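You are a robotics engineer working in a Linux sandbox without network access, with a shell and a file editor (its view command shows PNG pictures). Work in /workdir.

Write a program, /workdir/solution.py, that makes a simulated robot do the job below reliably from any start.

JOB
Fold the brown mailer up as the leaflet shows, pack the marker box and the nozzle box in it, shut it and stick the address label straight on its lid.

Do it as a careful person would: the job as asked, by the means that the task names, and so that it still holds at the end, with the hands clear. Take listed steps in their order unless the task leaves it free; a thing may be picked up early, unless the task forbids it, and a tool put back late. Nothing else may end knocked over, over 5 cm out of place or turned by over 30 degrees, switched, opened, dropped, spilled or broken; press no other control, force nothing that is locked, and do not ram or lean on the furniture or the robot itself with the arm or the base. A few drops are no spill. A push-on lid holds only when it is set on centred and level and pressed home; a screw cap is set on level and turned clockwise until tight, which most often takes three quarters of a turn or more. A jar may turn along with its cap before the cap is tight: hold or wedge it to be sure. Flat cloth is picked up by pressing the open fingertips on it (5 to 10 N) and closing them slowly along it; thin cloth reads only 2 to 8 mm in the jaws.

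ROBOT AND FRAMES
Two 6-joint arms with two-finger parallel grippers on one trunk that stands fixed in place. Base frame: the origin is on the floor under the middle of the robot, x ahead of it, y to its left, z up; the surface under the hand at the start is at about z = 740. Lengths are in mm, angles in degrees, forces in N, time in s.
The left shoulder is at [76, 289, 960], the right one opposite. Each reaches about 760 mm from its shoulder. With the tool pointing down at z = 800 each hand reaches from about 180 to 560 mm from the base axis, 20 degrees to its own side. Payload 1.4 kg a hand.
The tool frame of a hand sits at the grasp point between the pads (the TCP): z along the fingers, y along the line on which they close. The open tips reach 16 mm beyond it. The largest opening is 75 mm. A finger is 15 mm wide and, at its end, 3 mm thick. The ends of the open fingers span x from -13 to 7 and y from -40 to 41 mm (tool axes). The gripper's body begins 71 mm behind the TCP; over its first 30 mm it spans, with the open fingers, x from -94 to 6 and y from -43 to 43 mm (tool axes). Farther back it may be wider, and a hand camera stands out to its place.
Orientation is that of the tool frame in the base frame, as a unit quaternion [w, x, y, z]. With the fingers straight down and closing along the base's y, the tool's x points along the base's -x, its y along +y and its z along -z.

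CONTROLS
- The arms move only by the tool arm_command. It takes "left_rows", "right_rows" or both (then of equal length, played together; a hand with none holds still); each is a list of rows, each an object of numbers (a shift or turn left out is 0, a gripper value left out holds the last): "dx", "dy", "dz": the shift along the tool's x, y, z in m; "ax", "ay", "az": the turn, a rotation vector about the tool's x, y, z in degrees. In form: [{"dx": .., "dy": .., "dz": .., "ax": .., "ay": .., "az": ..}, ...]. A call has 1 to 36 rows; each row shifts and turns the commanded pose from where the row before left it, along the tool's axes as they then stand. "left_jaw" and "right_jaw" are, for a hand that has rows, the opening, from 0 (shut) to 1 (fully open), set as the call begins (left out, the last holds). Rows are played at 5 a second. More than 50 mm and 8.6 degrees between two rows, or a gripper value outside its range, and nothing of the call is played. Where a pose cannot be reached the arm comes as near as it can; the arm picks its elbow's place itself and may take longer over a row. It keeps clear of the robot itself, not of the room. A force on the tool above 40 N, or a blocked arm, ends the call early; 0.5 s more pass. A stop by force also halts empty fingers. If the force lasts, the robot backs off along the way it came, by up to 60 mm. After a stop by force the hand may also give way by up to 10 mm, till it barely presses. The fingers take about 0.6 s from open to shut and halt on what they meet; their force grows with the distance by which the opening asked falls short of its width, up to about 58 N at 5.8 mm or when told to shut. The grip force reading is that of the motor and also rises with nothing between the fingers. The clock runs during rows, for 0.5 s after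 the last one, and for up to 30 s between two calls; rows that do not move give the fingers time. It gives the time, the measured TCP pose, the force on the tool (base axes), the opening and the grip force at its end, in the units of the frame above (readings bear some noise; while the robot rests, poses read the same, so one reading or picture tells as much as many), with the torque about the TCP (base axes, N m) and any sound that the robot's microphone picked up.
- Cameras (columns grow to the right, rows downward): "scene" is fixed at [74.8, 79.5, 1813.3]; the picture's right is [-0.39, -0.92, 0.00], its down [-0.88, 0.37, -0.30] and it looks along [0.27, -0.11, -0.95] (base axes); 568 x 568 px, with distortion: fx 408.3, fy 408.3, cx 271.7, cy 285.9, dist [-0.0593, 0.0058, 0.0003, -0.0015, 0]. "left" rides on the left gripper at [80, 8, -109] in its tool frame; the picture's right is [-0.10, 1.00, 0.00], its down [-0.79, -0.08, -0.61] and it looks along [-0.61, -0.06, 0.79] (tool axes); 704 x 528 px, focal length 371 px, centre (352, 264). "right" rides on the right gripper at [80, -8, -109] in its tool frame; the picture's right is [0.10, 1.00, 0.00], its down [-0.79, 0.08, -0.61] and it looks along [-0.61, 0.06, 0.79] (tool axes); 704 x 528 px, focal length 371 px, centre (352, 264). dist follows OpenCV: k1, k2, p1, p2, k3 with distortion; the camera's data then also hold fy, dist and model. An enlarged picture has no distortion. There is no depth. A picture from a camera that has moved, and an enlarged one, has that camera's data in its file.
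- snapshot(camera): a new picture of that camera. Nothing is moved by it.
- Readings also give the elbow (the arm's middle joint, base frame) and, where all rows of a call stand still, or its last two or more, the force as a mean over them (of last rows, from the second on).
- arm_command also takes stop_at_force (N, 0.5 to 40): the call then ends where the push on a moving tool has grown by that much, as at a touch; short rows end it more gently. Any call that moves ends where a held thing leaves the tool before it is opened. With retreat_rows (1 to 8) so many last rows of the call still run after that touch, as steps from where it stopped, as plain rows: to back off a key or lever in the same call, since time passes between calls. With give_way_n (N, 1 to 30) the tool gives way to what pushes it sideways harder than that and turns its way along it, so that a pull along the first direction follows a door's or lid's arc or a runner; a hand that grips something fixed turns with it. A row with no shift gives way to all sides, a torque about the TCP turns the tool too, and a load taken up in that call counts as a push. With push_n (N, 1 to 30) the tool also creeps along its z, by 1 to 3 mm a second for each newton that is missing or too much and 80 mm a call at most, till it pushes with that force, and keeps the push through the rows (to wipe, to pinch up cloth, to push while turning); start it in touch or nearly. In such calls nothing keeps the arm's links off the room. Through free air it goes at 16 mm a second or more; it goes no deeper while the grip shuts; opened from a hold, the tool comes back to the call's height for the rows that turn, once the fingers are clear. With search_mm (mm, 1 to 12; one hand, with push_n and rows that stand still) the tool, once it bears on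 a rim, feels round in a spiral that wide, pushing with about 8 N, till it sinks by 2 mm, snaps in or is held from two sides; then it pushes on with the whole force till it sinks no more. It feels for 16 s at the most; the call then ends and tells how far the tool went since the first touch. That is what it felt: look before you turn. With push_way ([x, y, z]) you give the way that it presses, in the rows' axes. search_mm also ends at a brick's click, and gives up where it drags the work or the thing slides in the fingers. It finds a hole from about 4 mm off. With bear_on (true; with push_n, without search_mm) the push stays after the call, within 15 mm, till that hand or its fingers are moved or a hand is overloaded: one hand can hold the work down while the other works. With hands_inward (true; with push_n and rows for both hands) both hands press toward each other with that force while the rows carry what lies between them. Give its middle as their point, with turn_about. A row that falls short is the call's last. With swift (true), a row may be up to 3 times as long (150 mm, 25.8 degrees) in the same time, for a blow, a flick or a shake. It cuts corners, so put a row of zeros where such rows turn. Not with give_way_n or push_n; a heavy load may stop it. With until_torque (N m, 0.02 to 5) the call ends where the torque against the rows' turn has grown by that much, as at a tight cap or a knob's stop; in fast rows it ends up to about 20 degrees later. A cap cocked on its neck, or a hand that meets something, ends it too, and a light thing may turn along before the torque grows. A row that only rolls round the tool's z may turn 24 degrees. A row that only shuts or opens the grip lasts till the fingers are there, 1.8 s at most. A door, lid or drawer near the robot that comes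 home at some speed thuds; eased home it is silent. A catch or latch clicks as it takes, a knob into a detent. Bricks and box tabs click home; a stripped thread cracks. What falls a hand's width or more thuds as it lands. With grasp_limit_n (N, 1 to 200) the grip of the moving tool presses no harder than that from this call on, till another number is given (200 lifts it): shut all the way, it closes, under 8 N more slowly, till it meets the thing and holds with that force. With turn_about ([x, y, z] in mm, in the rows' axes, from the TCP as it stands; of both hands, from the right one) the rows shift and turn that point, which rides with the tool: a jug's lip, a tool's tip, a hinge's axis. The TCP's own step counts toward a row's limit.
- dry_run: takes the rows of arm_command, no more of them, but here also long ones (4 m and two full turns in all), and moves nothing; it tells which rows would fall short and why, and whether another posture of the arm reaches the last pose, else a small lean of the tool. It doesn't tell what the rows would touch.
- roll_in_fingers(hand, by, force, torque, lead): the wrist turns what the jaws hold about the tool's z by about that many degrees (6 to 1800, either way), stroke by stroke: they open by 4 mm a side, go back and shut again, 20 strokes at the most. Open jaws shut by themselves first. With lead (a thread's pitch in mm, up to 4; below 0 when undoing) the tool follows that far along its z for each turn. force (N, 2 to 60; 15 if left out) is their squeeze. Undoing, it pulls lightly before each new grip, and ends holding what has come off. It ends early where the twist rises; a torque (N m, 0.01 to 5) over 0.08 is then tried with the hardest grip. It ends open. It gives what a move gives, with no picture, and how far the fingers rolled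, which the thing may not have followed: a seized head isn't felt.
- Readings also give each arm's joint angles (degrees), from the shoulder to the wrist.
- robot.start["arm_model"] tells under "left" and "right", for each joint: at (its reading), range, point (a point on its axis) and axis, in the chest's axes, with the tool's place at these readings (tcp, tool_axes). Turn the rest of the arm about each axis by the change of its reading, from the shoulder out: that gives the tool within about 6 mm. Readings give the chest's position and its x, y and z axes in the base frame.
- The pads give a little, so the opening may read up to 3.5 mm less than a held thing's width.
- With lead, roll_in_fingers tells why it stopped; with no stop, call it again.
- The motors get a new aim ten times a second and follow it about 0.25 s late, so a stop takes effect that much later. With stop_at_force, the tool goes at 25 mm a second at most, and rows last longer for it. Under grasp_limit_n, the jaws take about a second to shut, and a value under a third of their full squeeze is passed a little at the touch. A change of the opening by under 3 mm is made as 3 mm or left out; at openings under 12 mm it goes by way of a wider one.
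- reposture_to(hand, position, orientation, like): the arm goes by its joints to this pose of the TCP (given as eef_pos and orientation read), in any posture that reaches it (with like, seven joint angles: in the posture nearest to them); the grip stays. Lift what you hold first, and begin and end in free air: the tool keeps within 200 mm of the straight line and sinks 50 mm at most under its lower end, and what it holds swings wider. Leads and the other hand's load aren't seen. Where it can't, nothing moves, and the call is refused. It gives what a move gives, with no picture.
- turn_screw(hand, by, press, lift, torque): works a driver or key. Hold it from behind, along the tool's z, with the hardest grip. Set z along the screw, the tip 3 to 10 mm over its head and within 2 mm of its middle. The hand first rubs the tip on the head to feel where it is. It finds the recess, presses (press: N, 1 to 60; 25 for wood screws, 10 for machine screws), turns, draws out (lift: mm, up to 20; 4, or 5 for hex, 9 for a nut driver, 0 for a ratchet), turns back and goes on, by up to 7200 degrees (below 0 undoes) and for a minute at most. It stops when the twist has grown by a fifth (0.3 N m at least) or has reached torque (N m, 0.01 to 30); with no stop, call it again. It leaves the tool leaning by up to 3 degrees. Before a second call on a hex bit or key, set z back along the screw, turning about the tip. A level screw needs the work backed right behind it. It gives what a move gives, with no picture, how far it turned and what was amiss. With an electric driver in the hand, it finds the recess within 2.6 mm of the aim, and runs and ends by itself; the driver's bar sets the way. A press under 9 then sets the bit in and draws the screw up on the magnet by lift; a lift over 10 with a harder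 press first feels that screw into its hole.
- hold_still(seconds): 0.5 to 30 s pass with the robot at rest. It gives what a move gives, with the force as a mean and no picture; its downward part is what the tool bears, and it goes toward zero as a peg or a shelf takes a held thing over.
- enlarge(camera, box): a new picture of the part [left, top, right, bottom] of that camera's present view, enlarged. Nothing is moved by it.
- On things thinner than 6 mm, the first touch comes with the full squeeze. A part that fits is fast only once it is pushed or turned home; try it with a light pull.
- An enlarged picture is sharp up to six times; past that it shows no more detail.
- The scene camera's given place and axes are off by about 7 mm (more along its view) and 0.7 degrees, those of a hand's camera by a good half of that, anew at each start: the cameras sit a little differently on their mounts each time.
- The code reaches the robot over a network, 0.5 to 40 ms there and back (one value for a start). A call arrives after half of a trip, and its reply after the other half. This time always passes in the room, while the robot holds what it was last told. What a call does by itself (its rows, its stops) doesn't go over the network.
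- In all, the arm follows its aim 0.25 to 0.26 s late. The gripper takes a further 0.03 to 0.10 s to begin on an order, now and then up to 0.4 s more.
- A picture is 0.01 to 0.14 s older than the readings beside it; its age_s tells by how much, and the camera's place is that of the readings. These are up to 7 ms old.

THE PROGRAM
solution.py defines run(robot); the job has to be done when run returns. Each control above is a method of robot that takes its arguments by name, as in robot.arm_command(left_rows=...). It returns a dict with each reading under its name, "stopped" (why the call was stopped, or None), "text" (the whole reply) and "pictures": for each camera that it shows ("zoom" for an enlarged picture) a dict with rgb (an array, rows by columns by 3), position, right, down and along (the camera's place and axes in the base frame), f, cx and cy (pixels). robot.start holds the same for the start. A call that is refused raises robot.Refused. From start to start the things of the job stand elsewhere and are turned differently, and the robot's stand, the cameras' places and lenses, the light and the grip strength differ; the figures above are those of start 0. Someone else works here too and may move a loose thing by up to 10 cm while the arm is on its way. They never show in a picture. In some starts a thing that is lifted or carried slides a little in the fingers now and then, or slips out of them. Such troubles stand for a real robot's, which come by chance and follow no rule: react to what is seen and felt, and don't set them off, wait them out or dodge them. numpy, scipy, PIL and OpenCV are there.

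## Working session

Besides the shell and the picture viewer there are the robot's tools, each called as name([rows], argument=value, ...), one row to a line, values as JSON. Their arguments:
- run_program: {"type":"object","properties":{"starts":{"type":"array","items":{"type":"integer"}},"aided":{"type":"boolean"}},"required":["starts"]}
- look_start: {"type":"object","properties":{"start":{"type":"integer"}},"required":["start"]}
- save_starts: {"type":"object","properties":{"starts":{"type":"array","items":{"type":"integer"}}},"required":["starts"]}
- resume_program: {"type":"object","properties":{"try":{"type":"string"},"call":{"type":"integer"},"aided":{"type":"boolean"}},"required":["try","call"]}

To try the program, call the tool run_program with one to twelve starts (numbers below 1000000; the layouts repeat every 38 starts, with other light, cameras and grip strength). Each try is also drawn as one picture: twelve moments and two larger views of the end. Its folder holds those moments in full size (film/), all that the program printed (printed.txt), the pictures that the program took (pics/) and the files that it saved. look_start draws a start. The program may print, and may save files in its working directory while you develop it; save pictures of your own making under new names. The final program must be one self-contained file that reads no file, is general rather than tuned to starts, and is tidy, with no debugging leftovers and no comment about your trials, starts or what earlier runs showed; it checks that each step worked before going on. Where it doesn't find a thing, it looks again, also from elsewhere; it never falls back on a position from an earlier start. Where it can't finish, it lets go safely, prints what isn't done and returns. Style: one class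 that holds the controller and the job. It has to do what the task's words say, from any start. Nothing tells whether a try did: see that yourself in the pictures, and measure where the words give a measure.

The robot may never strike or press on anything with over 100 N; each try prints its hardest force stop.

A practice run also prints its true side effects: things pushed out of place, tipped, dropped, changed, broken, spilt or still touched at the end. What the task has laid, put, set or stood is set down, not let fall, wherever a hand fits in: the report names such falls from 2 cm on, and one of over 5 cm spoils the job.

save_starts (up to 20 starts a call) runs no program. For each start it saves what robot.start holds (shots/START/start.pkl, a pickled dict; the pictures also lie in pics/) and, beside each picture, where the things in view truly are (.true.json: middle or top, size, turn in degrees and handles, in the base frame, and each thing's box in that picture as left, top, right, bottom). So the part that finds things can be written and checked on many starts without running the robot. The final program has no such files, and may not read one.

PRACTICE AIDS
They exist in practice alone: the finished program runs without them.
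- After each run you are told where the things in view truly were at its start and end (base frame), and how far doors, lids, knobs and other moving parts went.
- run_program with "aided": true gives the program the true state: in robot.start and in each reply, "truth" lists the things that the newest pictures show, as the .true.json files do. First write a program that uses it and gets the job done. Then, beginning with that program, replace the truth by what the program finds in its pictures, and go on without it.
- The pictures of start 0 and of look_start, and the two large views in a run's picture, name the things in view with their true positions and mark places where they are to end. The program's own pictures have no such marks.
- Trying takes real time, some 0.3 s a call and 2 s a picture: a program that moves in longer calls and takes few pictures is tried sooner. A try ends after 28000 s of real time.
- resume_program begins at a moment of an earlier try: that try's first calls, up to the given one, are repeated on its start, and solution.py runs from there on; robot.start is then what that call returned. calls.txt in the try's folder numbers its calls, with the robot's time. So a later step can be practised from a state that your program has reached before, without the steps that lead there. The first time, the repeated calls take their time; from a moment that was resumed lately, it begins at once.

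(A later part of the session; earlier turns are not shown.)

```bash
cd /workdir && cat w/geo.py
```

```text
import re
from types import SimpleNamespace

import cv2
import numpy as np
from scipy.ndimage import map_coordinates
from scipy.optimize import least_squares
from scipy.spatial.transform import Rotation

X, Y, Z = np.eye(3)
O = np.zeros(3)
FREE = np.zeros(6)                               # no force and no moment
HANDS = ('left', 'right')
SIDE = {'left': -1, 'right': 1}
OTHER = {'left': 'right', 'right': 'left'}
TABLE = 740.
MID = 1.4                                        # half the card's thickness
STIFF = np.array([80, 80, 80, 10, 10, 10.])      # joint stiffness, N m / rad
DEAD = np.array([.39, .75, .55, .38, .38, .36])  # how far the joints lag by friction and play, degrees
PLAY = np.array([.15, 0, 0, 0, 0, 0])            # the part of that lag which the readings do not show
HOME = np.array([0, 30, 90, 40, 90, 0.])


# ---- geometry (mm, degrees)

def unit(v):
    v = np.asarray(v, float)
    return v / np.linalg.norm(v, axis=-1, keepdims=True)


def rot(v):
    """Rotation matrix of a rotation vector."""
    return cv2.Rodrigues(np.radians(np.asarray(v, float)))[0]


def rotvec(R):
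    return np.degrees(Rotation.from_matrix(R).as_rotvec())


def pose(p, R=np.eye(3)):
    M = np.eye(4)
    M[:3, :3], M[:3, 3] = R, p
    return M


def nudge(d):
    """The pose of a shift d[:3] and a turn d[3:6]."""
    return pose(d[:3], rot(d[3:6]))


def flat(x, y, yaw, z=TABLE):
    return pose([x, y, z], rot(Z * yaw))


def yaw_of(M):
    return np.degrees(np.arctan2(M[1, 0], M[0, 0]))


def inv(M):
    return pose(-M[:3, 3] @ M[:3, :3], M[:3, :3].T)


def put(M, P):
    """Points P of the frame M, in that frame's parent."""
    return np.asarray(P, float) @ M[:3, :3].T + M[:3, 3]


def between(A, B, t):
    return pose(A[:3, 3] + (B[:3, 3] - A[:3, 3]) * t, A[:3, :3] @ rot(t * rotvec(A[:3, :3].T @ B[:3, :3])))


def gap(A, B):
    return np.linalg.norm(A[:3, 3] - B[:3, 3]), np.linalg.norm(rotvec(A[:3, :3].T @ B[:3, :3]))


def frame(z, x):
    z = unit(z)
    x = unit(x - z * (x @ z))
    return np.c_[x, np.cross(z, x), z]


def tilt(camera, *leans):
    """Fingers down with the camera toward `camera`, then swung (toward, degrees) by each lean in turn."""
    R = frame(-Z, camera)
    for toward, degrees in leans:
        R = rot(unit(np.cross(-Z, toward)) * degrees) @ R
    return R


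def heading(degrees):
    return rot(Z * degrees) @ X


def swung(u, angle, along, inward=0.):
    """A vector in a flap that points along u when flat and is raised by `angle`."""
    c, s = np.cos(np.radians(angle)), np.sin(np.radians(angle))
    return along * (u * c + Z * s) + inward * (Z * c - u * s)


def box_gap(centres, radii, box):
    """Least distance from spheres (last axis) to a box given as (pose, half sizes)."""
    M, half = box
    d = np.abs((centres - M[:3, 3]) @ M[:3, :3]) - half
    return (np.linalg.norm(np.maximum(d, 0), axis=-1) + np.minimum(d.max(-1), 0) - radii).min(-1)


# ---- an arm; its tool frame is taken at the fingertips

TIP = pose([0, 0, 16.])
FINGER_ENDS = np.array([[5.7, -39.5, -1.3], [5.7, 39.5, -1.3]])
PLATFORM = pose([0, 0, 820]), np.array([160, 440, 74])


def arm_of(model, chest):
    used = [0, 1, 3, 4, 5, 6]
    points = put(chest, np.array(model['point'])[used])
    axes = unit(model['axis'][:2] + model['axis'][3:]) @ chest[:3, :3].T
    U, _, V = np.linalg.svd(np.array(model['tool_axes']).T)
    twists = np.zeros((6, 4, 4))
    for W, p, a in zip(twists, points, axes):
        W[:3, :3], W[:3, 3] = np.cross(np.eye(3), a), np.cross(p, a)
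    return SimpleNamespace(zero=np.array(model['at'])[used], range=np.array(model['range'])[used], points=points,
                           axes=axes, twists=twists, tool=chest @ pose(model['tcp'], U @ V) @ TIP)


def chain(arm, q):
    """Tool pose, and a point and the direction of each joint's axis; q may hold many postures."""
    a = np.radians(q - arm.zero)[..., None, None]
    M = np.eye(4) + np.sin(a) * arm.twists + (1 - np.cos(a)) * (arm.twists @ arm.twists)
    for i in range(1, 6):
        M[..., i, :, :] = M[..., i - 1, :, :] @ M[..., i, :, :]
    R = M[..., :3, :3]
    return M[..., 5, :, :] @ arm.tool, (R @ arm.points[..., None])[..., 0] + M[..., :3, 3], (R @ arm.axes[..., None])[..., 0]


def fk(arm, q):
    return chain(arm, q)[0]


def ik(arm, G, q, margin=4):
    """The posture nearest to q for the tool pose G, and how far it falls short."""
    weight = np.array([1, 1, 1, 3, 3, 3.])
    for _ in range(50):
        M, P, A = chain(arm, q)
        e = np.r_[G[:3, 3] - M[:3, 3], rotvec(G[:3, :3] @ M[:3, :3].T)] * weight
        if np.abs(e).max() < .03:
            break
        J = np.r_[np.radians(np.cross(A, M[:3, 3] - P)).T, A.T] * weight[:, None]
        step = np.linalg.solve(J.T @ J + .1 * np.eye(6), J.T @ e)
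        last, q = q, np.clip(q + step * min(1, 20 / np.abs(step).max()), arm.range[:, 0] + margin, arm.range[:, 1] - margin)
        if np.abs(q - last).max() < 1e-3:
            break
    return q, np.linalg.norm(e)


def yielding(arm, q, load):
    """How far the soft joints give way under a force and moment (N, N mm) at the fingertips."""
    M, P, A = chain(arm, q)
    return np.degrees((np.cross(A, M[:3, 3] - P) @ load[:3] + A @ load[3:]) / 1000 / STIFF)


def bulk(arm, q, jaw):
    """Centres and radii of spheres that fill the hand, the wrist, the forearm and the upper arm."""
    M, P, A = chain(arm, q)
    wide = max(33, jaw / 2 + 17)
    hand = [(x, y, -92, 16) for x in (-78, -44, -10) for y in (-wide, 0, wide)]
    hand += [(-44, 0, -130, 33), (-44, 0, -170, 35), (85, 0, -133, 22), (45, 0, -115, 12)]
    finger = ((0, 1, -6, 6), (-6, 2, -20, 9), (-2, 4, -38, 8), (-23, 4, -38, 8),
              (-5, 9, -58, 11), (-26, 9, -58, 11), (-45, 9, -58, 11), (-70, 12, -70, 13))
    hand = np.array(hand + [(x, g * (jaw / 2 + y), z, r) for g in (-1, 1) for x, y, z, r in finger], float)
    shoulder, elbow, wrist = P[..., 1:2, :], P[..., 2:3, :], P[..., 3:4, :]
    motor = A[..., 4:5, :] * np.sign(arm.axes[4] @ (arm.points[4] - arm.points[5]))
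    steps = np.linspace(0, 1, 5)[:, None]
    centres = [hand[:, :3] @ np.swapaxes(M[..., :3, :3], -1, -2) + M[..., None, :3, 3], P[..., 4:5, :] + motor * np.array([[12], [40]]),
               wrist + (elbow - wrist) * steps, elbow + (shoulder - elbow) * steps[1:4]]
    return np.concatenate(centres, -2), np.r_[hand[:, 3], 36, 36, 45, 40, 40, 45, 50, 45, 40, 40]


# ---- the things

def slab(outline, low, high, step=5):
    """A flat body: its corners, its bounding box, and points along its lower and upper rim with their directions."""
    corners = np.array([[(x, y, z) for x, y in outline] for z in (low, high)], float)
    sides = np.roll(corners[0], -1, 0) - corners[0]
    counts = (np.linalg.norm(sides, axis=1) / step).astype(int)
    rim = np.array([a + side * (i + .5) / n for a, side, n in zip(corners[0], sides, counts) for i in range(n)])
    least, most = corners.min((0, 1)), corners.max((0, 1))
    return SimpleNamespace(corners=corners.reshape(-1, 3), centre=pose((least + most) / 2), half=(most - least) / 2,
                           rim=np.array([rim, rim + (high - low) * Z]), along=np.repeat(unit(sides), counts, 0))


def block(x, y, z, step=4):
    return slab([(x / 2, -y / 2), (x / 2, y / 2), (-x / 2, y / 2), (-x / 2, -y / 2)], -z / 2, z / 2, step)


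def blank():
    """The mailer's panels. X runs to the right and Y toward the lid, from the middle of the bottom's underside."""
    def panel(parent, hinge, out, outline):
        return SimpleNamespace(parent=parent, out=out, hinge=out * hinge + MID * Z, **vars(slab(outline, 0, 2 * MID)))

    def whole(half):
        return half + [(-x, y) for x, y in half[::-1]]

    panels = {'bottom': panel(None, 0, X, whole([(93.2, -56.4), (93.2, 56.4)])),
              'front wall': panel('bottom', 56.4, -Y, whole([(3, -111), (9, -115), (12, -121.2), (89.9, -121.2), (89.9, -56.4)])),
              'back wall': panel('bottom', 56.4, Y, whole([(89.9, 56.4), (89.9, 121.5)])),
              'lid': panel('back wall', 121.5, Y, whole([(82.3, 121.5), (82.3, 231)])),
              'tuck flap': panel('lid', 231, Y, whole([(77.5, 231), (77.5, 272), (75.5, 280), (72, 285), (65, 290), (57, 291)]))}
    ear = [(89.9, 59.5), (138, 59.5), (142, 64), (142, 103), (117, 117.5), (89.9, 119)]
    inner = [(228, 17), (230.7, 21), (230.7, 38), (228, 42), (228, 51), (165.1, 53.7)]
    sides = {'front ear': ('front wall', 89.9, [(x, -y) for x, y in ear]),
             'back ear': ('back wall', 89.9, ear),
             'outer wall': ('bottom', 93.2, [(93.2, -57.3), (158.3, -57.3), (158.3, 57.3), (93.2, 57.3)]),
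             'wall top': ('outer wall', 158.3, [(158.3, -54), (165.1, -53.7), (165.1, 53.7), (158.3, 54)]),
             'inner wall': ('wall top', 165.1, inner + [(x, -y) for x, y in inner[::-1]]),
             'wing': ('lid', 82.3, [(82.3, 125), (96, 128), (108, 135), (120, 146), (129, 157), (138, 171), (138, 205), (82.3, 225.5)])}
    for side, g in SIDE.items():
        for name, (parent, hinge, outline) in sides.items():
            parent = f'{side} {parent}' if parent in sides else parent
            panels[f'{side} {name}'] = panel(parent, hinge, g * X, [(g * x, y) for x, y in outline])
    return panels


PANELS = blank()
BOXES = ('marker box', 'nozzle box')
# Each other thing: the height of its frame, and its bodies in that frame.
SHAPES = {'marker box': (TABLE + 18, [(np.eye(4), block(135, 48, 20))]),
          'nozzle box': (TABLE + 18, [(np.eye(4), block(75, 46, 20))]),
          'board': (TABLE + 4, [(np.eye(4), block(220, 170, 8))]),
          'label': (TABLE + 75, [(np.eye(4), block(50, 85, .2, 2))]),
          'feeder': (TABLE + 75, [(pose([0, 41, -38]), block(120, 118, 74))]),
          'leaflet': (TABLE, [(pose([0, 80, 133], rot(X * 59)), block(420, 310, 4, 12)), (pose([0, 95, 2]), block(420, 190, 4, 12))])}


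def folded(M, angles):
    """The frame of each panel, for a mailer at M with these hinge angles."""
    frames = {None: M}
    for name, panel in PANELS.items():
        R = rot(np.array([panel.out[1], -panel.out[0], 0]) * angles.get(name, 0))
        frames[name] = frames[panel.parent] @ pose(panel.hinge - R @ panel.hinge, R)
    del frames[None]
    return frames


def bodies(name, M, angles=None):
    """The (frame, slab) pairs that make up a thing at M."""
    if name == 'mailer':
        return [(F, PANELS[n]) for n, F in folded(M, angles).items()]
    return [(M @ F, body) for F, body in SHAPES[name][1]]


def corners_of(parts):
    return np.concatenate([put(F, body.corners) for F, body in parts])


def rims_of(parts):
    return np.concatenate([put(F, body.rim) for F, body in parts], 1)


# ---- pictures

def project(view, P):
    """Pixels of points, and pixels per mm at each."""
    Q = (P - view.C[:3, 3]) @ view.C[:3, :3]
    scale = view.f / np.maximum(Q[..., 2], 10)
    return Q[..., :2] * scale[..., None] + view.centre, scale


def sample(image, u, outside=0):
    return map_coordinates(image, [u[..., 1], u[..., 0]], order=1, cval=outside)


def silhouette(shape, parts, pixels):
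    mask = np.zeros(shape, 'u1')
    for F, body in parts:
        hull = cv2.convexHull((np.clip(pixels(put(F, body.corners)), -2e4, 2e4) * 8).round().astype('i4'))
        cv2.fillConvexPoly(mask, hull, 1, shift=3)
    return mask


def likeness(rgb, name):
    """How much each pixel looks like the thing: about 1 on it and 0 on what lies round it."""
    r, g, b = cv2.GaussianBlur(rgb.astype('f4'), (0, 0), .8).transpose(2, 0, 1)
    light = r + g + b + 40
    warm = (r - b) / light
    if name == 'mailer':
        return np.clip(warm / .16, -.6, 1.25)
    if name in BOXES:
        colour = (warm - .2) / .14 if name == 'marker box' else ((g - r) / light - .05) / .12
        return np.clip(np.maximum(colour, 3.4 - 5 * light / np.median(light)), 0, 1)
    return np.clip((np.minimum(np.minimum(r, g), b) - 90) / 110, -.3, 1.3)
```

```bash
cd /workdir && cat w/ctl.py
```

```text
from geo import *


class Ctl:
    def __init__(self, robot):
        self.robot, self.reading, self.heard = robot, robot.start, ''
        chest = pose(self.reading['chest position'], np.array(self.reading['chest axes']).T)
        self.arm = {h: arm_of(self.reading['arm_model'][h], chest) for h in HANDS}
        self.offset = {h: np.zeros(6) for h in HANDS}            # what the joint readings lack
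        self.stand = np.eye(4)                                   # how the trunk truly stands
        self.mount = {c: np.zeros(6) for c in (*HANDS, 'scene')}  # error in the pose of each camera
        self.jaw = {h: 75. for h in HANDS}
        self.aim, self.sent, self.goal, self.way, self.load = {}, {}, {}, {}, {}
        self.adrift = {h: False for h in HANDS}
        for h in HANDS:
            self.anchor(h)
        self.lens = {c: self.view(c, self.reading['pictures'][c]) for c in self.mount}
        self.where, self.angles = {}, {n: 0. for n in PANELS}
        self.random = np.random.default_rng(0)

    # ---- readings

    @property
    def M(self):
        return self.where['mailer']

    def call(self, name, **arguments):
        reply = getattr(self.robot, name)(**arguments)
        if 'left_eef_pos' in reply:
            self.reading = reply
            self.heard += ' '.join(re.findall(r'heard: (.*)', reply['text']))
        return reply

    def read(self, h):
        w, *v = self.reading[h + '_orientation']
        return pose(self.reading[h + '_eef_pos'], Rotation.from_quat([*v, w]).as_matrix()) @ TIP

    def joints(self, h):
        return ik(self.arm[h], self.read(h), np.delete(self.reading[h + '_joint angles'], 2), -5)[0] - PLAY * self.way[h]

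    def tool(self, h, q=None):
        """Where the fingertips truly are at these joint readings (the present ones if left out)."""
        return self.stand @ fk(self.arm[h], (self.joints(h) if q is None else q) + self.offset[h])

    def meant(self, h):
        """The pose that the hand was last sent to, in the mailer's frame."""
        return inv(self.M) @ self.tool(h, self.goal[h])

    def at(self, h):
        return inv(self.M) @ self.tool(h)

    def anchor(self, h):
        self.aim[h], self.way[h], self.load[h] = self.read(h), np.zeros(6), FREE
        self.goal[h] = self.sent[h] = self.joints(h)

    # ---- planning

    def solve(self, h, G, q=None):
        """Joint readings that put the fingertips at G, or None."""
        for seed in (self.goal[h], HOME) if q is None else (q,):
            q, short = ik(self.arm[h], inv(self.stand) @ G, seed + self.offset[h])
            if short < 3:
                return q - self.offset[h]
        return None

    def spheres(self, h, q, jaw):
        centres, radii = bulk(self.arm[h], q + self.offset[h], jaw)
        return put(self.stand, centres), radii

    def parts(self, *names):
        return [part for name in names if name in self.where for part in bodies(name, self.where[name], self.angles)]

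    def clearance(self, h, q, jaw, touching=()):
        """Free room round the arm in each posture; `touching` names what it may come close to."""
        centres, radii = self.spheres(h, q, jaw)
        g = OTHER[h]
        others, sizes = self.spheres(g, self.goal[g], self.jaw[g])
        room = (np.linalg.norm(centres[..., None, :] - others, axis=-1) - sizes - radii[:, None]).min((-1, -2))
        room = np.minimum(room, (centres[..., 2] - radii).min(-1) - TABLE)
        for box in [PLATFORM] + [(F @ body.centre, body.half) for F, body in self.parts(*(n for n in self.where if n not in touching))]:
            room = np.minimum(room, box_gap(centres, radii, box))
        return room

    def route(self, h, end, jaw, touching=()):
        """Postures from the present one to `end` that keep clear of everything known."""
        start = self.goal[h]
        need = min(20, *(self.clearance(h, np.array([start, end]), jaw, touching) - 2))
        t = np.linspace(0, 1, 31)
        bumps = np.sin(np.pi * t[:, None] * [1, 2, 3])
        line = start + t[:, None] * (end - start)
        wanted = np.minimum(20, need + 150 * np.minimum(t, 1 - t))
        if (self.clearance(h, line, jaw, touching) > wanted - 1).all():
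            return line
        low, high = self.arm[h].range.T + np.array([[3], [-3]]) - self.offset[h]
        best = np.zeros((3, 6))
        for attempt in range(40):
            tries = best + self.random.normal(size=(24, 3, 6)) * np.array([[12], [7], [4]]) * self.random.random((24, 1, 1))
            tries[0] = best
            paths = np.clip(line + bumps @ tries, np.minimum(low, line), np.maximum(high, line))
            lack = np.maximum(wanted - self.clearance(h, paths, jaw, touching), 0)
            pick = np.argmin(lack.sum(1) + lack.max(1) + .02 * np.abs(tries).sum((1, 2)))
            best = tries[pick]
            if lack[pick].max() < (1 if attempt < 25 else 8):
                return paths[pick]
        raise RuntimeError(f'no clear way for the {h} hand')

    # ---- moving

    def place(self, p, R, force=O, moment=O):
        """A waypoint given in the mailer's frame: fingertip pose, and the force and moment to exert there."""
        return self.M @ pose(p, R), np.r_[self.M[:3, :3] @ force, self.M[:3, :3] @ moment]

    def rows(self, h, poses):
        """Rows that take the hand's aim through the poses, and for each row the pose that it heads for."""
        rows, heads = [], []
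        for k, B in enumerate(poses):
            A = self.aim[h]
            far, turn = gap(A @ inv(TIP), B @ inv(TIP))
            n = int(max(far / 44, turn / 8)) + 1
            if len(rows) + n > 36:
                break
            for i in range(1, n + 1):
                G = between(A, B, i / n)
                D = TIP @ inv(self.aim[h]) @ G @ inv(TIP)
                rows.append(dict(zip(('dx', 'dy', 'dz', 'ax', 'ay', 'az'), map(float, [*D[:3, 3] / 1000, *rotvec(D[:3, :3])]))))
                heads.append(k)
                self.aim[h] = G
        return rows, heads

    def play(self, h, postures, **options):
        """Sends the hand through the postures. A flap that parts from the fingers only interrupts it."""
        poses, g = list(fk(self.arm[h], np.array(postures))), OTHER[h]
        for _ in range(12):
            rows, heads = self.rows(h, poses)
            reply = self.call('arm_command', **{h + '_rows': rows, h + '_jaw': self.jaw[h] / 75}, **options)
            stopped = reply['stopped'] or ''
            if 'left the tool' in stopped:
                held = self.aim[g]
                for hand in HANDS:
                    self.aim[hand], self.adrift[hand] = self.read(hand), True
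                self.call('arm_command', **{g + '_rows': self.rows(g, [held])[0]})
                row = re.search(r'row (\d+)', stopped)
                poses = poses[heads[min(int(row[1]), len(heads)) - 1] if row else 0:]
            elif stopped or 'out of reach' in reply['text']:
                break
            else:
                poses = poses[heads[-1] + 1:]
                if not poses:
                    self.sent[h] = postures[-1]
                    return
        for hand in HANDS if stopped else (h,):
            self.anchor(hand)
            self.adrift[hand] = True
        raise RuntimeError(f"the {h} arm was stopped: {stopped or 'out of reach'}")

    def follow(self, h, path, **options):
        """Plays (posture, load) pairs, leading each joint by what the load and its friction hold back."""
        arm, postures = self.arm[h], []
        last = self.goal[h] + yielding(arm, self.goal[h], self.load[h])
        for q, load in path:
            lead = q + yielding(arm, q, load)
            self.way[h] = np.clip(self.way[h] + (lead - last) / .1, -1, 1)
            postures.append(lead + DEAD * self.way[h])
            last, self.goal[h], self.load[h] = lead, q, load
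        self.play(h, postures, **options)

    def move(self, h, waypoints, step=20, turn=6, **options):
        """Straight lines through the waypoints, at most `step` mm and `turn` degrees a row."""
        q, load, path = self.goal[h], self.load[h], []
        A = self.tool(h, q)
        for B, wanted in waypoints:
            far, angle = gap(A, B)
            change = np.linalg.norm((wanted - load) * [1, 1, 1, .01, .01, .01])
            n = int(max(far / step, angle / turn, change / step * 5) - .01) + 1
            for i in range(1, n + 1):
                q = self.solve(h, between(A, B, i / n), q)
                if q is None:
                    raise RuntimeError(f'the {h} hand cannot reach {B[:3, 3].round()}')
                path.append((q, load + (wanted - load) * i / n))
            A, load = B, wanted
        self.follow(h, path, **options)

    def travel(self, h, waypoint, jaw=None, touching=()):
        """Goes to a pose through free air, round whatever is in the way."""
        end = self.solve(h, waypoint[0])
        if end is None:
            raise RuntimeError(f'the {h} hand cannot reach {waypoint[0][:3, 3].round()}')
        jaw = self.jaw[h] if jaw is None else jaw
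        path = self.route(h, end, max(jaw, self.jaw[h]), touching)
        run = np.r_[0, np.cumsum(np.abs(np.diff(path, axis=0) * [1.5, 1.3, 1.3, 1, 1, .8]).max(1))] + np.linspace(0, 1e-6, len(path))
        marks = np.linspace(0, run[-1], int(run[-1] / 6) + 2)[1:]
        self.jaw[h] = jaw
        self.follow(h, [(q, FREE) for q in np.array([np.interp(marks, run, joint) for joint in path.T]).T])
        if self.adrift[h]:
            self.realign(h)

    def realign(self, h):
        """After a stop the robot's aim is not quite known: names it outright."""
        G = self.aim[h] @ inv(TIP)
        self.call('reposture_to', hand=h, position=G[:3, 3].tolist(), orientation=np.roll(Rotation.from_matrix(G[:3, :3]).as_quat(), 1).tolist())
        self.adrift[h] = False

    def grip(self, h, jaw, limit=200):
        self.jaw[h] = jaw
        self.play(h, [self.sent[h]] * 4, grasp_limit_n=limit)
        return self.reading[h + '_width']

    def settle(self, h, within=1.):
        """Nudges the joints past their friction till the fingertips are where they were sent."""
        for _ in range(4):
            q = self.joints(h)
            if gap(self.tool(h, q), self.tool(h, self.goal[h]))[0] < within:
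                return
            error = self.goal[h] - q
            moving = np.abs(error) > .04
            taut = (self.sent[h] - q) * np.sign(error) > .7 * DEAD
            self.way[h] = np.where(moving, np.sign(error), self.way[h])
            self.play(h, [np.where(moving, np.where(taut, self.sent[h] + error, self.goal[h] + .8 * DEAD * np.sign(error)), self.sent[h])])

    def wait(self, seconds):
        self.call('hold_still', seconds=seconds)

    def lift(self, h, by=40, way=Z):
        """Takes the load off, then draws the hand away."""
        G = self.meant(h)
        self.move(h, [self.place(G[:3, 3] + way * d, G[:3, :3]) for d in (2, by)])

    def park(self, h):
        """Takes the hand out of the way, farther where it would hide the mailer from the scene camera."""
        g, eye = SIDE[h], self.lens['scene'].C[:3, 3]
        x, y = self.M[:2, 3] if 'mailer' in self.where else (400, 0)
        rays = unit(np.array([(x + a, y + b, TABLE + 30) for a in range(-100, 201, 50) for b in range(-150, 151, 50)]) - eye)
        options = []
        for cost, p, camera in ((0, [290, -g * 400, 930], [-1, -g * .7, 0]), (.1, [120, -g * 520, 960], [-1, g * .3, 0])):
            G = pose(p, tilt(unit(camera)))
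            centres, radii = self.spheres(h, self.solve(h, G, HOME), 75)
            hidden = (np.linalg.norm(np.cross((centres - eye)[:, None], rays), axis=-1) < 1.2 * radii[:, None]).any(0)
            options.append((cost + hidden.mean(), G))
        G = min(options, key=lambda option: option[0])[1]
        if gap(G, self.tool(h, self.goal[h]))[0] > 30:
            self.travel(h, (G, FREE), 75)
```

```bash
cd /workdir && cat w/eye.py w/dev.py; cat /tmp/a.py
```

```text
from ctl import *


class Eye(Ctl):
    # ---- seeing

    def view(self, camera, picture):
        """A picture with its camera's pose on what carries it, and that carrier's joint readings."""
        U, _, V = np.linalg.svd(np.c_[picture['right'], picture['down'], picture['along']])
        given, fixed = pose(picture['position'], U @ V), camera == 'scene'
        view = SimpleNamespace(camera=camera, rgb=picture['rgb'], f=picture['f'], centre=np.array([picture['cx'], picture['cy']]),
                               seat=given if fixed else inv(self.read(camera)) @ given, q=None if fixed else self.joints(camera))
        view.C = self.eye(view, view.q)
        return view

    def eye(self, view, q):
        """The true pose of a view's camera when its arm reads q."""
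        error = self.mount[view.camera]
        seat = pose(view.seat[:3, 3] + error[:3], rot(error[3:]) @ view.seat[:3, :3])
        return seat if q is None else self.tool(view.camera, q) @ seat

    def hide(self, view, names=()):
        """Marks what the arms and the named things cover in a view."""
        view.hidden = silhouette(view.rgb.shape[:2], self.parts(*names), lambda P: project(view, P)[0])
        view.hidden = cv2.dilate(view.hidden, np.ones((9, 9), 'u1'))
        for h in HANDS:
            centres, radii = self.spheres(h, self.joints(h), self.reading[h + '_width'])
            for u, scale, r in zip(*project(view, centres), radii):
                if scale * r < .45 * view.f:
                    cv2.circle(view.hidden, u.round().astype(int).tolist(), int(scale * (1.2 * r + 4)), 1, -1)
        return view

    def shoot(self, camera, points=None, names=()):
        """A new picture; that of the scene camera is enlarged to the points."""
        if camera != 'scene':
            return self.hide(self.view(camera, self.call('snapshot', camera=camera)['pictures'][camera]), names)
        u, size = project(self.lens[camera], points)[0], len(self.lens[camera].rgb)
        half = np.clip(np.ptp(u, axis=0).max() / 2 + 12, 45, size / 2)
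        middle = np.clip((u.min(0) + u.max(0)) / 2, half, size - half)
        return self.hide(self.view(camera, self.call('enlarge', camera=camera, box=[*map(float, middle - half), *map(float, middle + half)])['pictures']['zoom']), names)

    def views(self, name, cameras=('scene', *HANDS), margin=25):
        """New pictures from those cameras that have the thing in sight."""
        parts, views = self.parts(name), []
        others = [n for n in self.where if n != name] if name == 'mailer' else []
        for camera in cameras:
            lens = SimpleNamespace(**vars(self.lens[camera]))
            lens.C = self.eye(lens, None if camera == 'scene' else self.joints(camera))
            if len(self.contour(self.hide(lens, others), parts)[0]) > 15:
                points = corners_of(parts)
                views.append(self.shoot(camera, np.r_[points + margin, points - margin, points + margin * (X - Y), points - margin * (X - Y)], others))
        return views

    def contour(self, view, parts):
        """The rim points (level, index) that bound a thing's silhouette in a view, and the way out of it at each."""
        P, along = rims_of(parts), np.concatenate([body.along @ F[:3, :3].T for F, body in parts])
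        out = unit(np.cross(along, P[0] - view.C[:3, 3]) + 1e-9)
        out = np.array([-out, out]) * np.where((out * (P[1] - P[0])).sum(-1) < 0, -1, 1)[:, None]
        u, scale = project(view, P)
        mask = silhouette(view.rgb.shape[:2], parts, lambda Q: project(view, Q)[0]) | view.hidden
        clear = (sample(view.hidden, u, 1) == 0) & (scale < view.f / 30)
        for far in (.3, 3):
            clear &= sample(mask, project(view, P + out * (far + 1.5 / scale)[..., None])[0], 1) == 0
        level, index = np.nonzero(clear)
        return level, index, out[level, index]

    def fit(self, views, name, M, spread, hinges=None, reaches=(14, 9, 6, 4, 2.5, 2)):
        """Moves a thing's model, within `spread` and the hinges' spreads, till its silhouette meets the pictures' edges."""
        hinges = hinges or {}
        images, prior = [likeness(view.rgb, name) for view in views], np.r_[spread, list(hinges.values())] ** -2.

        def state(x):
            return M @ nudge(x), {**self.angles, **{n: self.angles[n] + d for n, d in zip(hinges, x[6:])}}

        x = np.zeros(len(prior))
        for reach in reaches:
            parts = bodies(name, *state(x))
            P = rims_of(parts)
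            slopes = np.array([(rims_of(bodies(name, *state(x + .05 * e))) - P) / .05 for e in np.eye(len(x))])
            J, misses, shown = [np.zeros((0, len(x)))], [np.zeros(0)], 0
            for view, image in zip(views, images):
                level, index, out = self.contour(view, parts)
                points = P[level, index]
                steps = np.maximum(reach / 14, .4 / project(view, points)[1])[:, None] * np.arange(-17, 18)
                u = project(view, points[:, None] + out[:, None] * steps[..., None])[0]
                values, covered = np.cumsum(sample(image, u), 1), np.cumsum(sample(view.hidden, u, 1), 1)
                edges = (2 * values[:, 4:-4] - values[:, :-8] - values[:, 8:]) / 4 * (covered[:, 8:] == covered[:, :-8])
                peak = np.clip((edges * (1 - np.linspace(-.6, .6, edges.shape[1]) ** 2)).argmax(1), 1, edges.shape[1] - 2)
                a, b, c = (edges[np.arange(len(peak)), peak + k] for k in (-1, 0, 1))
                miss = (peak - 12.5 + np.clip((a - c) / (2 * (a - 2 * b + c) - 1e-6), -1, 1)) * steps[:, 18]
                J.append((slopes[:, level, index] * out).sum(-1).T[b > .14])
                misses.append(miss[b > .14])
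                shown += len(index)
            J, misses, d = np.concatenate(J), np.concatenate(misses), np.zeros(len(x))
            for _ in range(5):
                rest = misses - J @ d
                weight = 1 / (1 + (rest / max(.9, reach / 4)) ** 2) / 6
                known = J.T @ (J * weight[:, None]) + np.diag(prior)
                d = np.linalg.solve(known, J.T @ (weight * misses) - prior * x)
            x = x + d
        met = np.sum(np.abs(rest) < 1.8)
        return SimpleNamespace(M=state(x)[0], angles=state(x)[1], met=met, share=met / max(shown, 1), cov=np.linalg.inv(known))

    def search(self, views, name, middle, span, yaws, z=None, cell=4):
        """The pose within `span` of `middle` where a thing's silhouette stands out best in the pictures."""
        z = (TABLE if name == 'mailer' else SHAPES[name][0]) if z is None else z
        size = np.linalg.norm(corners_of(bodies(name, np.eye(4), self.angles)), axis=1).max()
        k, (m, n) = int(1.15 * size / cell) + 8, (np.ones(2) * span / cell).astype(int)
        grid = np.stack(np.meshgrid(np.arange(-m - k, m + k + 1) * cell + middle[0], np.arange(-n - k, n + k + 1) * cell + middle[1], z, indexing='ij'), -1)[:, :, 0]
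        tops = []
        for view in views:
            u = project(view, grid)[0]
            seen = (sample(view.hidden, u, 1) == 0).astype('f4')
            tops.append((seen, seen * sample(likeness(view.rgb, name), u)))
        best = []
        for yaw in yaws:
            sums, parts = np.zeros((2, 2, 2 * m + 1, 2 * n + 1)), bodies(name, flat(*middle[:2], yaw, z), self.angles)
            for view, top in zip(views, tops):
                eye = view.C[:3, 3]
                inside = silhouette((2 * k + 1,) * 2, parts, lambda P: ((eye + (P - eye) * (eye[2] - z) / np.maximum(eye[2] - P[:, 2:], 20))[:, 1::-1] - middle[1::-1]) / cell + k)
                ring = cv2.dilate(inside, np.ones((9, 9), 'u1')) - inside
                sums += [[cv2.matchTemplate(image, (mask / max(mask.sum(), 1)).astype('f4'), cv2.TM_CCORR) for image in top] for mask in (inside, ring)]
            means = sums[:, 1] / (sums[:, 0] + 1e-3)
            score = (means[0] - means[1]) * np.sqrt(np.clip(sums[:, 0].min(0) / .8, 0, 1))
            i, j = np.unravel_index(score.argmax(), score.shape)
            best.append((score[i, j], middle[0] + (i - m) * cell, middle[1] + (j - n) * cell, yaw))
        score, *found = max(best)
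        return flat(*found, z), score

    def vantages(self, h, point, count, far=(190, 340)):
        """Postures, as unlike each other as may be, in which the hand's camera looks at the point."""
        q = self.random.uniform([-95, -10, 20, -50, 50, -108], [95, 100, 150, 80, 130, 108], (60000, 6))
        tools = self.tool(h, q)
        seen = np.einsum('nji,nj->ni', tools[:, :3, :3], point - tools[:, :3, 3])
        Q = put(inv(self.lens[h].seat), seen)
        q = q[(tools[:, 2, 2] < -.6) & (Q[:, 2] > far[0]) & (Q[:, 2] < far[1]) & (np.abs(Q[:, 0]) < .4 * Q[:, 2]) &
              (np.abs(Q[:, 1] / Q[:, 2] + .28) < .22) & (np.abs(tools[:, 1, 3] - point[1]) < 200) &
              (tools[:, 2, :3] @ self.lens[h].seat[:3, 3] + tools[:, 2, 3] > point[2] + 175)]
        q = q[self.clearance(h, q, 75) > 45]
        chosen = []
        while len(chosen) < min(count, len(q)):
            apart = [np.linalg.norm((q - p) * [1, 1, 1, 1, 1.5, .7], axis=1) for p in chosen or [q.mean(0)]]
            chosen.append(q[np.min(apart, 0).argmax() if chosen else apart[0].argmin()])
        return sorted(chosen, key=lambda p: p[5])

    def find(self, views, name, middle=(430, 0), span=(260, 600), yaws=None, z=None):
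        """Searches the pictures for a thing and fits it there; None if nothing looks like it."""
        if yaws is None:
            yaws = np.arange(-180, 180 if name == 'mailer' else 0, 6)
        M, score = self.search(views, name, np.array(middle), np.array(span), yaws, z, 3 if name in (*BOXES, 'label') else 6)
        return self.fit(views, name, M, [12, 12, .01, .01, .01, 5], reaches=(9, 6, 4, 3)).M if score > .35 else None

    def discover(self, names):
        """Finds the things on the table, looking from more places for any that is missing."""
        views = [self.shoot('scene', np.array([(x, y, TABLE) for x in (150, 750) for y in (-620, 620)]))] + [self.shoot(h) for h in HANDS]
        missing = list(names)
        for h, x, y in ((None, 0, 0), ('left', 330, 330), ('right', 330, -330), ('left', 330, 80), ('right', 330, -80)):
            if h:
                self.travel(h, (pose([x, y, 1000], tilt(-X)), FREE), 75)
                views.append(self.shoot(h))
                self.park(h)
            for name in list(missing):
                M = self.find(views, name, *(((560, 0), (180, 560), np.arange(-114, -60, 6)) if name == 'leaflet' else ()))
                if M is not None:
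                    self.where[name] = M
                    missing.remove(name)
            if not missing:
                return
        raise RuntimeError(f"cannot find the {' or the '.join(missing)}")

    def fingertips(self, h, views):
        """Pixels of the open fingers' ends, which are dark in all of the hand's pictures."""
        red, lens = np.max([view.rgb[..., 0] for view in views], 0).astype('f4'), SimpleNamespace(**vars(self.lens[h]))
        lens.C, found = lens.seat, []
        for u, v in project(lens, FINGER_ENDS)[0].astype(int):
            patch = cv2.resize(red[v - 40:v + 50, u - 40:u + 40], None, fx=4, fy=4, interpolation=cv2.INTER_CUBIC)
            dark = patch < (np.percentile(patch[:80], 30) + np.percentile(patch[-100:], 15)) / 2
            _, labels, sizes, _ = cv2.connectedComponentsWithStats(cv2.morphologyEx(dark.astype('u1'), cv2.MORPH_OPEN, np.ones((9, 9), 'u1')))
            rows, columns = np.nonzero(labels == 1 + sizes[1:, 4].argmax())
            found.append([u - 40.5 + (columns[rows < rows.min() + 12].mean() + .5) / 4, v - 40.5 + rows.min() / 4])
        return np.array(found)

    def adjust(self, sights, ends):
        """Solves for the errors of joints, trunk and cameras that make all sights of the flat blank agree."""
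        spread = np.r_[np.tile([1, 1, 1, 2, 2.5, 2.5, 3, 3, 3, .3, .3, .3], 2), 10, 10, 8, .5, .5, 1, 5, .5, 1, 30, 30, 10]
        start, trunk = self.M, pose([0, 0, 900])
        weights = [np.linalg.inv(np.linalg.cholesky(cov / 4 + np.diag([.7] * 3 + [.17] * 3) ** 2 * (view.camera != 'scene'))) for view, _, cov in sights]

        def misses(x):
            errors = x * spread
            for i, h in enumerate(HANDS):
                self.offset[h], self.mount[h] = errors[12 * i:12 * i + 6], errors[12 * i + 6:12 * i + 12]
            self.mount['scene'], self.stand = errors[24:30], trunk @ nudge(np.r_[0, 0, errors[30:33], 0]) @ inv(trunk)
            self.where['mailer'], out = start @ flat(*errors[33:], 0), [x]
            for (view, seen, _), weight in zip(sights, weights):
                E = inv(self.eye(view, view.q) @ seen) @ self.M
                out.append(weight @ np.r_[E[:3, 3], np.degrees(cv2.Rodrigues(E[:3, :3])[0][:, 0])])
            for h in HANDS:
                lens = SimpleNamespace(**{**vars(self.lens[h]), 'C': self.eye(self.lens[h], None)})
                out.append((project(lens, FINGER_ENDS)[0] - ends[h]).ravel() / .8)
            return np.concatenate(out)

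        return misses(least_squares(misses, np.zeros(36), loss='soft_l1', f_scale=2, max_nfev=15).x)

    def calibrate(self):
        """Looks at the flat blank from many postures to learn where the hands and cameras truly are."""
        for _ in range(3):
            views = self.views('mailer', ['scene'])
            for h in HANDS:
                for q in self.vantages(h, self.M[:3, 3], 9):
                    self.travel(h, (self.tool(h, q), FREE), 75)
                    views.append(self.shoot(h, names=['leaflet', 'board']))
                self.park(h)
            if self.solve_errors(views + self.views('mailer', ['scene'])):
                return
            self.discover(['mailer'])
        raise RuntimeError('the pictures of the blank do not agree')

    def solve_errors(self, views):
        """Calibrates from pictures of the flat blank and finds the table's edge; false if the blank moved between them."""
        ends = {h: self.fingertips(h, [view for view in views if view.camera == h]) for h in HANDS}
        for reaches in ((24, 16, 10, 6, 4, 2.5, 2), (8, 5, 3, 2, 2)):
            sights = []
            for view in views:
                view.C, M = self.eye(view, view.q), self.M
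                if reaches[0] > 10:
                    M = self.search([view], 'mailer', M[:3, 3], 42, yaw_of(M) + np.arange(-6, 7, 3), cell=6)[0]
                fit = self.fit([view], 'mailer', M, [30, 30, 20, 4, 4, 4], reaches=reaches)
                if fit.share > .6 and fit.met > 30:
                    sights.append((view, inv(view.C) @ fit.M, fit.cov))
            misses = self.adjust(sights, ends)[36:-8].reshape(-1, 6)
        good = [view.camera for (view, _, _), miss in zip(sights, misses) if np.linalg.norm(miss) < 8]
        ahead = np.arange(170, self.M[0, 3] - 100, 2.)
        grid, sums = np.array([[(x, y, TABLE) for y in range(-300, 301, 10)] for x in ahead]), np.zeros((2, len(ahead)))
        for view in views:
            view.C = self.eye(view, view.q)
            u = project(view, grid)[0]
            seen = sample(view.hidden | silhouette(view.hidden.shape, self.parts('mailer'), lambda P: project(view, P)[0]), u, 1) == 0
            sums += (seen * (sample(likeness(view.rgb, 'mailer'), u) > .6)).sum(1), seen.sum(1)
        self.edge = ahead[sums[0] > .5 * sums[1] + 5].max(initial=170)
        return min(map(good.count, HANDS)) >= 5 and good.count('scene') == 2
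import os, pickle, sys, time
from geo import *
np.set_printoptions(precision=1,suppress=True,linewidth=170)
class Dev:
    n=0; truth={}
    def call(s,name,**k):
        r=super().call(name,**k); s.n+=1
        extra=[l for l in r.get('text','').split('\n') if not l.startswith(('time','left_','right_','chest','left joints','right joints','stops so far'))]
        if extra and name in('arm_command','hold_still','reposture_to'): print('  >>',s.n,' | '.join(extra)[:200])
        if name in('snapshot','enlarge'): s.truth={**s.truth,**{t['name'].replace('brown mailer ','').replace('lid wing','wing'):t for t in r.get('truth',[])}}
        return r
    def save(s):
        os.makedirs('st',exist_ok=True); pickle.dump({k:v for k,v in s.__dict__.items() if k not in('robot',)},open(f'st/{s.n}.pkl','wb'))
    def mark(s,tag): s.wait(.5); s.save(); print('== MARK',tag,s.n)
    @classmethod
    def resume(c,robot,run,n):
        s=c.__new__(c); s.__dict__=pickle.load(open(f'/workdir/runs/{run}/st/{n}.pkl','rb')); s.robot=robot; s.reading=robot.start
        if type(robot).__name__=='Stub': robot.sync(s)
        return s
def overlay(s,v,name=None,M=None,angles=None,size=None,tag=''):
    im=v.rgb.copy(); im[cv2.morphologyEx(v.hidden,cv2.MORPH_GRADIENT,np.ones((2,2),'u1'))>0]=(255,0,255)
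    for nm in ([name] if name else s.where):
        parts=bodies(nm,s.where[nm] if M is None else M,angles or s.angles); l,i,o=s.contour(v,parts)
        for u in project(v,rims_of(parts)[l,i])[0]: cv2.circle(im,(u*8).round().astype(int).tolist(),10,(0,255,0),-1,cv2.LINE_AA,3)
    if size: im=cv2.resize(im,(int(size*im.shape[1]/im.shape[0]),size),interpolation=cv2.INTER_AREA)
    cv2.putText(im,tag,(3,14),0,.5,(255,255,0),1); return im
def sheet(ims,cols,out='/tmp/m.png'):
    h=max(i.shape[0] for i in ims); w=max(i.shape[1] for i in ims); W=np.zeros((h*((len(ims)-1)//cols+1),w*cols,3),'u1')
    for k,i in enumerate(ims): W[k//cols*h:k//cols*h+i.shape[0],k%cols*w:k%cols*w+i.shape[1]]=i
    cv2.imwrite(out,W[...,::-1])
import sys,json; sys.path.insert(0,'/workdir/w')
from eye import *
from dev import *
class R: pass
def truth(i):
    D={}
    for c in ('scene','left','right'):
        for t in json.load(open(f'/workdir/shots/{i}/pics/000_{c}.true.json'))['things']: D[t['name']]=t
    return D
ims=[]; W={}
for k in range(int(sys.argv[1]),int(sys.argv[2])):
    r=R(); r.start=pickle.load(open(f'/workdir/shots/{k}/start.pkl','rb')); p=r.start['pictures']['scene']
    K=np.array([[p['f'],0,p['cx']],[0,p['f'],p['cy']],[0,0,1]]); p['rgb']=cv2.undistort(p['rgb'],K,np.array(p['dist']))
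    s=Eye(r); V=[s.hide(v) for v in s.lens.values()]; T=truth(k); t=time.time(); o=[]
    old=s.search
    def search(*a,**kw): x=old(*a,**kw); s.score=x[1]; return x
    s.search=search
    for n,tn,dy in (('mailer','brown mailer',0),('marker box','marker box',90),('nozzle box','nozzle box',90),('label','address label',0),('leaflet','',0)):
        M=s.find(V,n,*(((560,0),(180,560),np.arange(-114,-60,6)) if n=='leaflet' else ()))
        if M is not None: s.where[n]=M
        if M is None: o.append(f'{n[:3]} NONE {s.score:.2f}')
        elif tn in T: o.append('%s %.2f %3d %3d'%(n[:3],s.score,np.linalg.norm(M[:2,3]-T[tn]['centre'][:2]),(yaw_of(M)-T[tn]['yaw']-dy+90)%180-90))
        else: o.append('%s %.2f %s %d'%(n[:3],s.score,(M[:2,3]-T['brown mailer']['centre'][:2]).round(),yaw_of(M)))
    print(k,' | '.join(o),'%.1fs'%(time.time()-t)); pickle.dump((overlay(s,V[2],size=250,tag=str(k)),s.where),open(f'/tmp/ov{k}.pkl','wb'))
```

```bash
cd /workdir && cat w/ops.py
```

```text
from ctl import *
from dev import Dev


class Ops(Ctl):
    def finger(self, p, R, toward, jaw, force=O):
        """A waypoint that puts the pad of the finger on the side `toward` at p."""
        back = -np.sign(R[:, 1] @ toward) * R[:, 1] * jaw / 2
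        return self.place(p + back, R, force, np.cross(-back, force))

    def park(self, h):
        g = SIDE[h]
        self.travel(h, (pose([330, -g * 370, 900], tilt(unit([-1, -g * .7, 0]))), None))

    def hold(self, h, p, jaw=75, lean=35, force=18, turn=0):
        out = heading(turn * SIDE[h]) * SIDE[h]
        R, p = tilt(out, (-out, lean)), np.array([*p, 0.])
        self.travel(h, self.place(p + 30 * Z, R), jaw)
        self.move(h, [self.place(p + 12 * Z, R)])
        self.settle(h, 2)
        self.move(h, [self.place(p + 5 * Z, R), self.place(p + 4 * Z, R, -force * Z)], 12)

    def peel(self, h, name, along, length, camera, push=8, pull=3, side=0, top=45, lean=10, jaw=42, first=None):
        u = PANELS[name].out
        hinge = PANELS[name].hinge * [1, 1, 0] + along + (6 * np.sin(np.radians(side)) - 1) * Z

        def way(a, inward=0, up=0, out=0, high=0, leaning=None):
            R = tilt(camera, (-camera, side), (-u, lean + max(0, (leaning or a) - 12) * .55))
            G = self.finger(hinge + swung(u, a, length + out) + high * Z, R, u, jaw)[0]
            return G, self.place(O, R, swung(u, a, -inward, up))[1]

        self.travel(h, way(0, out=8, high=30), jaw)
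        first and first()
        self.move(h, [way(0, out=5, high=7)], 6)
        self.settle(h)
        self.move(h, [way(0, 0, -1.5, 4), way(0, 0, -3, 4)], 3)
        self.rep(h, 'landed'); self.see('', h, False)
        self.move(h, [way(0, 4, -3), way(0, push, -3)], 5)
        self.rep(h, 'pushed'); self.see('', h, False)
        self.move(h, [way(a, push * (1 - max(0, a - 20) / 80), pull * min(1, (a + 2) / 14))
                      for a in (0, 1, 2, 4, 7, 10, 14, 18, 24, 30, top)], 3)
        self.rep(h, 'peeled')
        self.wait(4)
        self.move(h, [way(top * .7, 4, 1, leaning=top), way(top * .45, leaning=top), way(top * .45, out=15, leaning=top),
                      way(top * .45, out=15, high=35, leaning=top)], 8)

    def fold(self, h, name, along, length, camera, side=0, force=3, lean=(20, 30), top=145, first=None):
        u, rest = PANELS[name].out, self.angles.get(name, 15)
        hinge = PANELS[name].hinge + along

        def way(a, inward=0, up=0, off=O):
            p = hinge + swung(u, a, length) + swung(u, max(a, 85 - lean[0]), -13, -4)
            p[2] = max(p[2], 2.5 + 6 * np.sin(np.radians(side)))
            return self.place(p + off, tilt(camera, (-camera, side), (-u, np.interp(a, (30, 90), lean))), swung(u, a, -inward, up))

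        self.travel(h, way(rest, off=28 * u + 30 * Z), 0)
        first and first()
        self.move(h, [way(rest, off=12 * u)], 8)
        self.settle(h, 1.5)
        self.move(h, [way(rest), way(rest, 3)] + [way(a, np.interp(a, (20, 60), (force, 0)), .8 * force)
                                                  for a in np.arange(rest + 4, max(60, rest + 5), 8)], 5)
        for a in np.linspace(72, top, 6):
            self.move(h, [way(a, 0, force)], 6)
            force = np.clip(force + .15 * (self.meant(h) - self.at(h))[:3, 3] @ swung(u, a, 0, 1), 1, 12)
        self.wait(8)
        self.move(h, [way(top - 75 * t, 0, force * (1 - t)) for t in (.2, .4, .6, .8, 1)] + [way(top - 75, off=8 * u + 40 * Z)], 10)

    def twist(self, h, side, skew=20):
        g, wall = SIDE[side], self.angles['front wall']

        def way(ear, wall=86, high=0, skew=0):
            up = swung(-Y, wall, 1)
            p = np.array([g * 89.9, -56.4, MID]) + up * (38 + high) + rot(up * g * ear) @ X * g * 28
            return self.place(p, frame(-up, rot(up * g * (ear + skew)) @ X * -g))

        self.travel(h, way(0, wall, 50, skew), 32)
        self.move(h, [way(0, wall, 0, skew)], 10)
        self.settle(h, 1.5)
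        self.grip(h, 0, 25)
        self.move(h, [way(a) for a in range(skew, 151, 10)], turn=5)
        self.wait(8)
        self.move(h, [way(a) for a in (135, 120, 105, 90, 85)])
        self.grip(h, 25)
        self.move(h, [way(85, high=55)])

    def swing(self, h, first=0, last=48, ear=85):
        """Takes the back ear and turns the back wall up against the table."""
        side = h
        g, rest = SIDE[side], self.angles.get('back wall', 0)
        slant = first - rest
        top = min(91, last - slant)

        def way(b, press=0, high=0, e=self.angles[side + ' back ear']):
            F = folded(np.eye(4), {'back wall': b, side + ' back ear': e})[side + ' back ear']
            z = F[:3, :3] @ heading(-slant * g) * -g
            x = F[:3, :3] @ rot(Z * -slant * g) @ -Y
            p = put(F, [g * (89.9 + 22), 56.4 + 26, MID]) - z * high
            return self.place(p, frame(z, x), -press * Z, X * press * (113 + p[1] - 56.4))

        self.travel(h, way(rest, high=55), 26)
        self.move(h, [way(rest)], 10)
        self.settle(h, 1.5)
        self.grip(h, 0)
        self.move(h, [way(b, min(3, .2 * (b - rest)) if rest < 5 else 2 * (b - rest) / (top - rest)) for b in np.linspace(rest, top, 10)[1:]], turn=3)
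        self.rep(h, 'swung'); self.see('top %d' % top, upd=False)
        if top > 86:
            return True
        self.wait(8)
        end = max(rest, .65 * (top - 13))
        self.move(h, [way(b, 2 * (b - end) / (top - end)) for b in np.linspace(top, end, 5)[1:]], turn=4)
        self.grip(h, 26)
        self.move(h, [way(end, high=55)])

    def bear(self, h, G, press=0, high=0):
        """Sends a hand that holds the mailer to G, raised by `high` or pressing the mailer down."""
        self.move(h, [self.place(G[:3, 3] + high * Z, G[:3, :3], -press * Z)], 8)

    def carry(self, h, M):
        """Sets the mailer, which the hand holds, down at M."""
        held = self.meant(h)
        self.bear(h, held, high=8)
        self.M = M
        self.bear(h, held, high=8)
        self.bear(h, held, 2)

    def roll(self, h, high, jaw=50):
        """Raises a side wall, rolls it over the ears and presses its tabs home, while the other hand holds the mailer."""
        g = OTHER[h]
        u, held = SIDE[h] * X, self.meant(g)
        hinge = 93.2 * u + MID * Z

        def way(p, lean, force=O, jaw=jaw, side=38, y=6):
            return self.finger(p + y * Y, tilt(-Y, (Y, side), (-u, lean)), -u, jaw, force)

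        def rising(a, force=1.5, off=O, jaw=jaw):
            lean = np.interp(a, (10, 60), (30, 20))
            p = hinge + swung(u, a, 135) + swung(u, max(a, 85 - lean), -np.interp(a, (20, 90), (17, 28)), -4)
            return way(p + off, lean, swung(u, a, 0, force), jaw, np.interp(a, (10, 70), (8, 38)), np.interp(a, (15, 60), (20, 6)))

        def astride(z, press=0):
            R = tilt(-Y, (Y, 46))
            return self.place(90 * u + 28 * Y + z * Z, R, -press * Z, np.cross(R @ [6, 0, -87], -press * Z))

        self.travel(h, rising(9, 0, 20 * u + 35 * Z, 0), 0)
        self.bear(g, held, high=high)
        self.move(h, [rising(9, 0, 15 * u, 0)], 8)
        self.settle(h, 1.5)
        self.move(h, [rising(9, 0, jaw=0), rising(18, 1, jaw=0)], 6)
        self.rep(h, 'under'); self.see('under', upd=False)
        self.bear(g, held, 8)
        self.rep(g, 'bear'); self.see('bear')
        self.move(h, [rising(a, jaw=0) for a in np.linspace(24, 60, 6)], 8)
        for width in np.linspace(14, jaw, 3):
            self.jaw[h] = width
            self.move(h, [rising(60, jaw=width)] * 2, 8)
        self.move(h, [rising(a) for a in (70, 80, 90)], 8)
        self.rep(h, 'up'); self.see('up', upd=False)
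        top = hinge + 65 * Z - 3 * u
        self.move(h, [way(top + swung(u, a, 42, -4), 20, swung(u, a, 0, 3)) for a in (105, 130, 155, 180)] +
                  [way(hinge - 45 * u + z * Z, lean, -3 * Z, side=side, y=y) for z, lean, side, y in ((50, 12, 40, 10), (36, 6, 43, 16), (26, 3, 46, 22))], 8)
        self.rep(h, 'down'); self.see('down', upd=False)
        self.jaw[h] = 13
        self.move(h, [astride(26)] * 2, 4, grasp_limit_n=200)
        self.rep(h, 'shut'); self.see('shut', upd=False)
        for press in (14, 18, 22):
            self.move(h, [astride(16, 3), astride(14, press)], 5)
            self.heard = ''
            self.grip(h, 0, 35)
            self.grip(h, 17)
            self.rep(h, 'press'); self.see('press', upd=False)
            if 'click' in self.heard:
                break
        self.move(h, [astride(20)], 8)


class Job(Dev, Ops):
    pass
```

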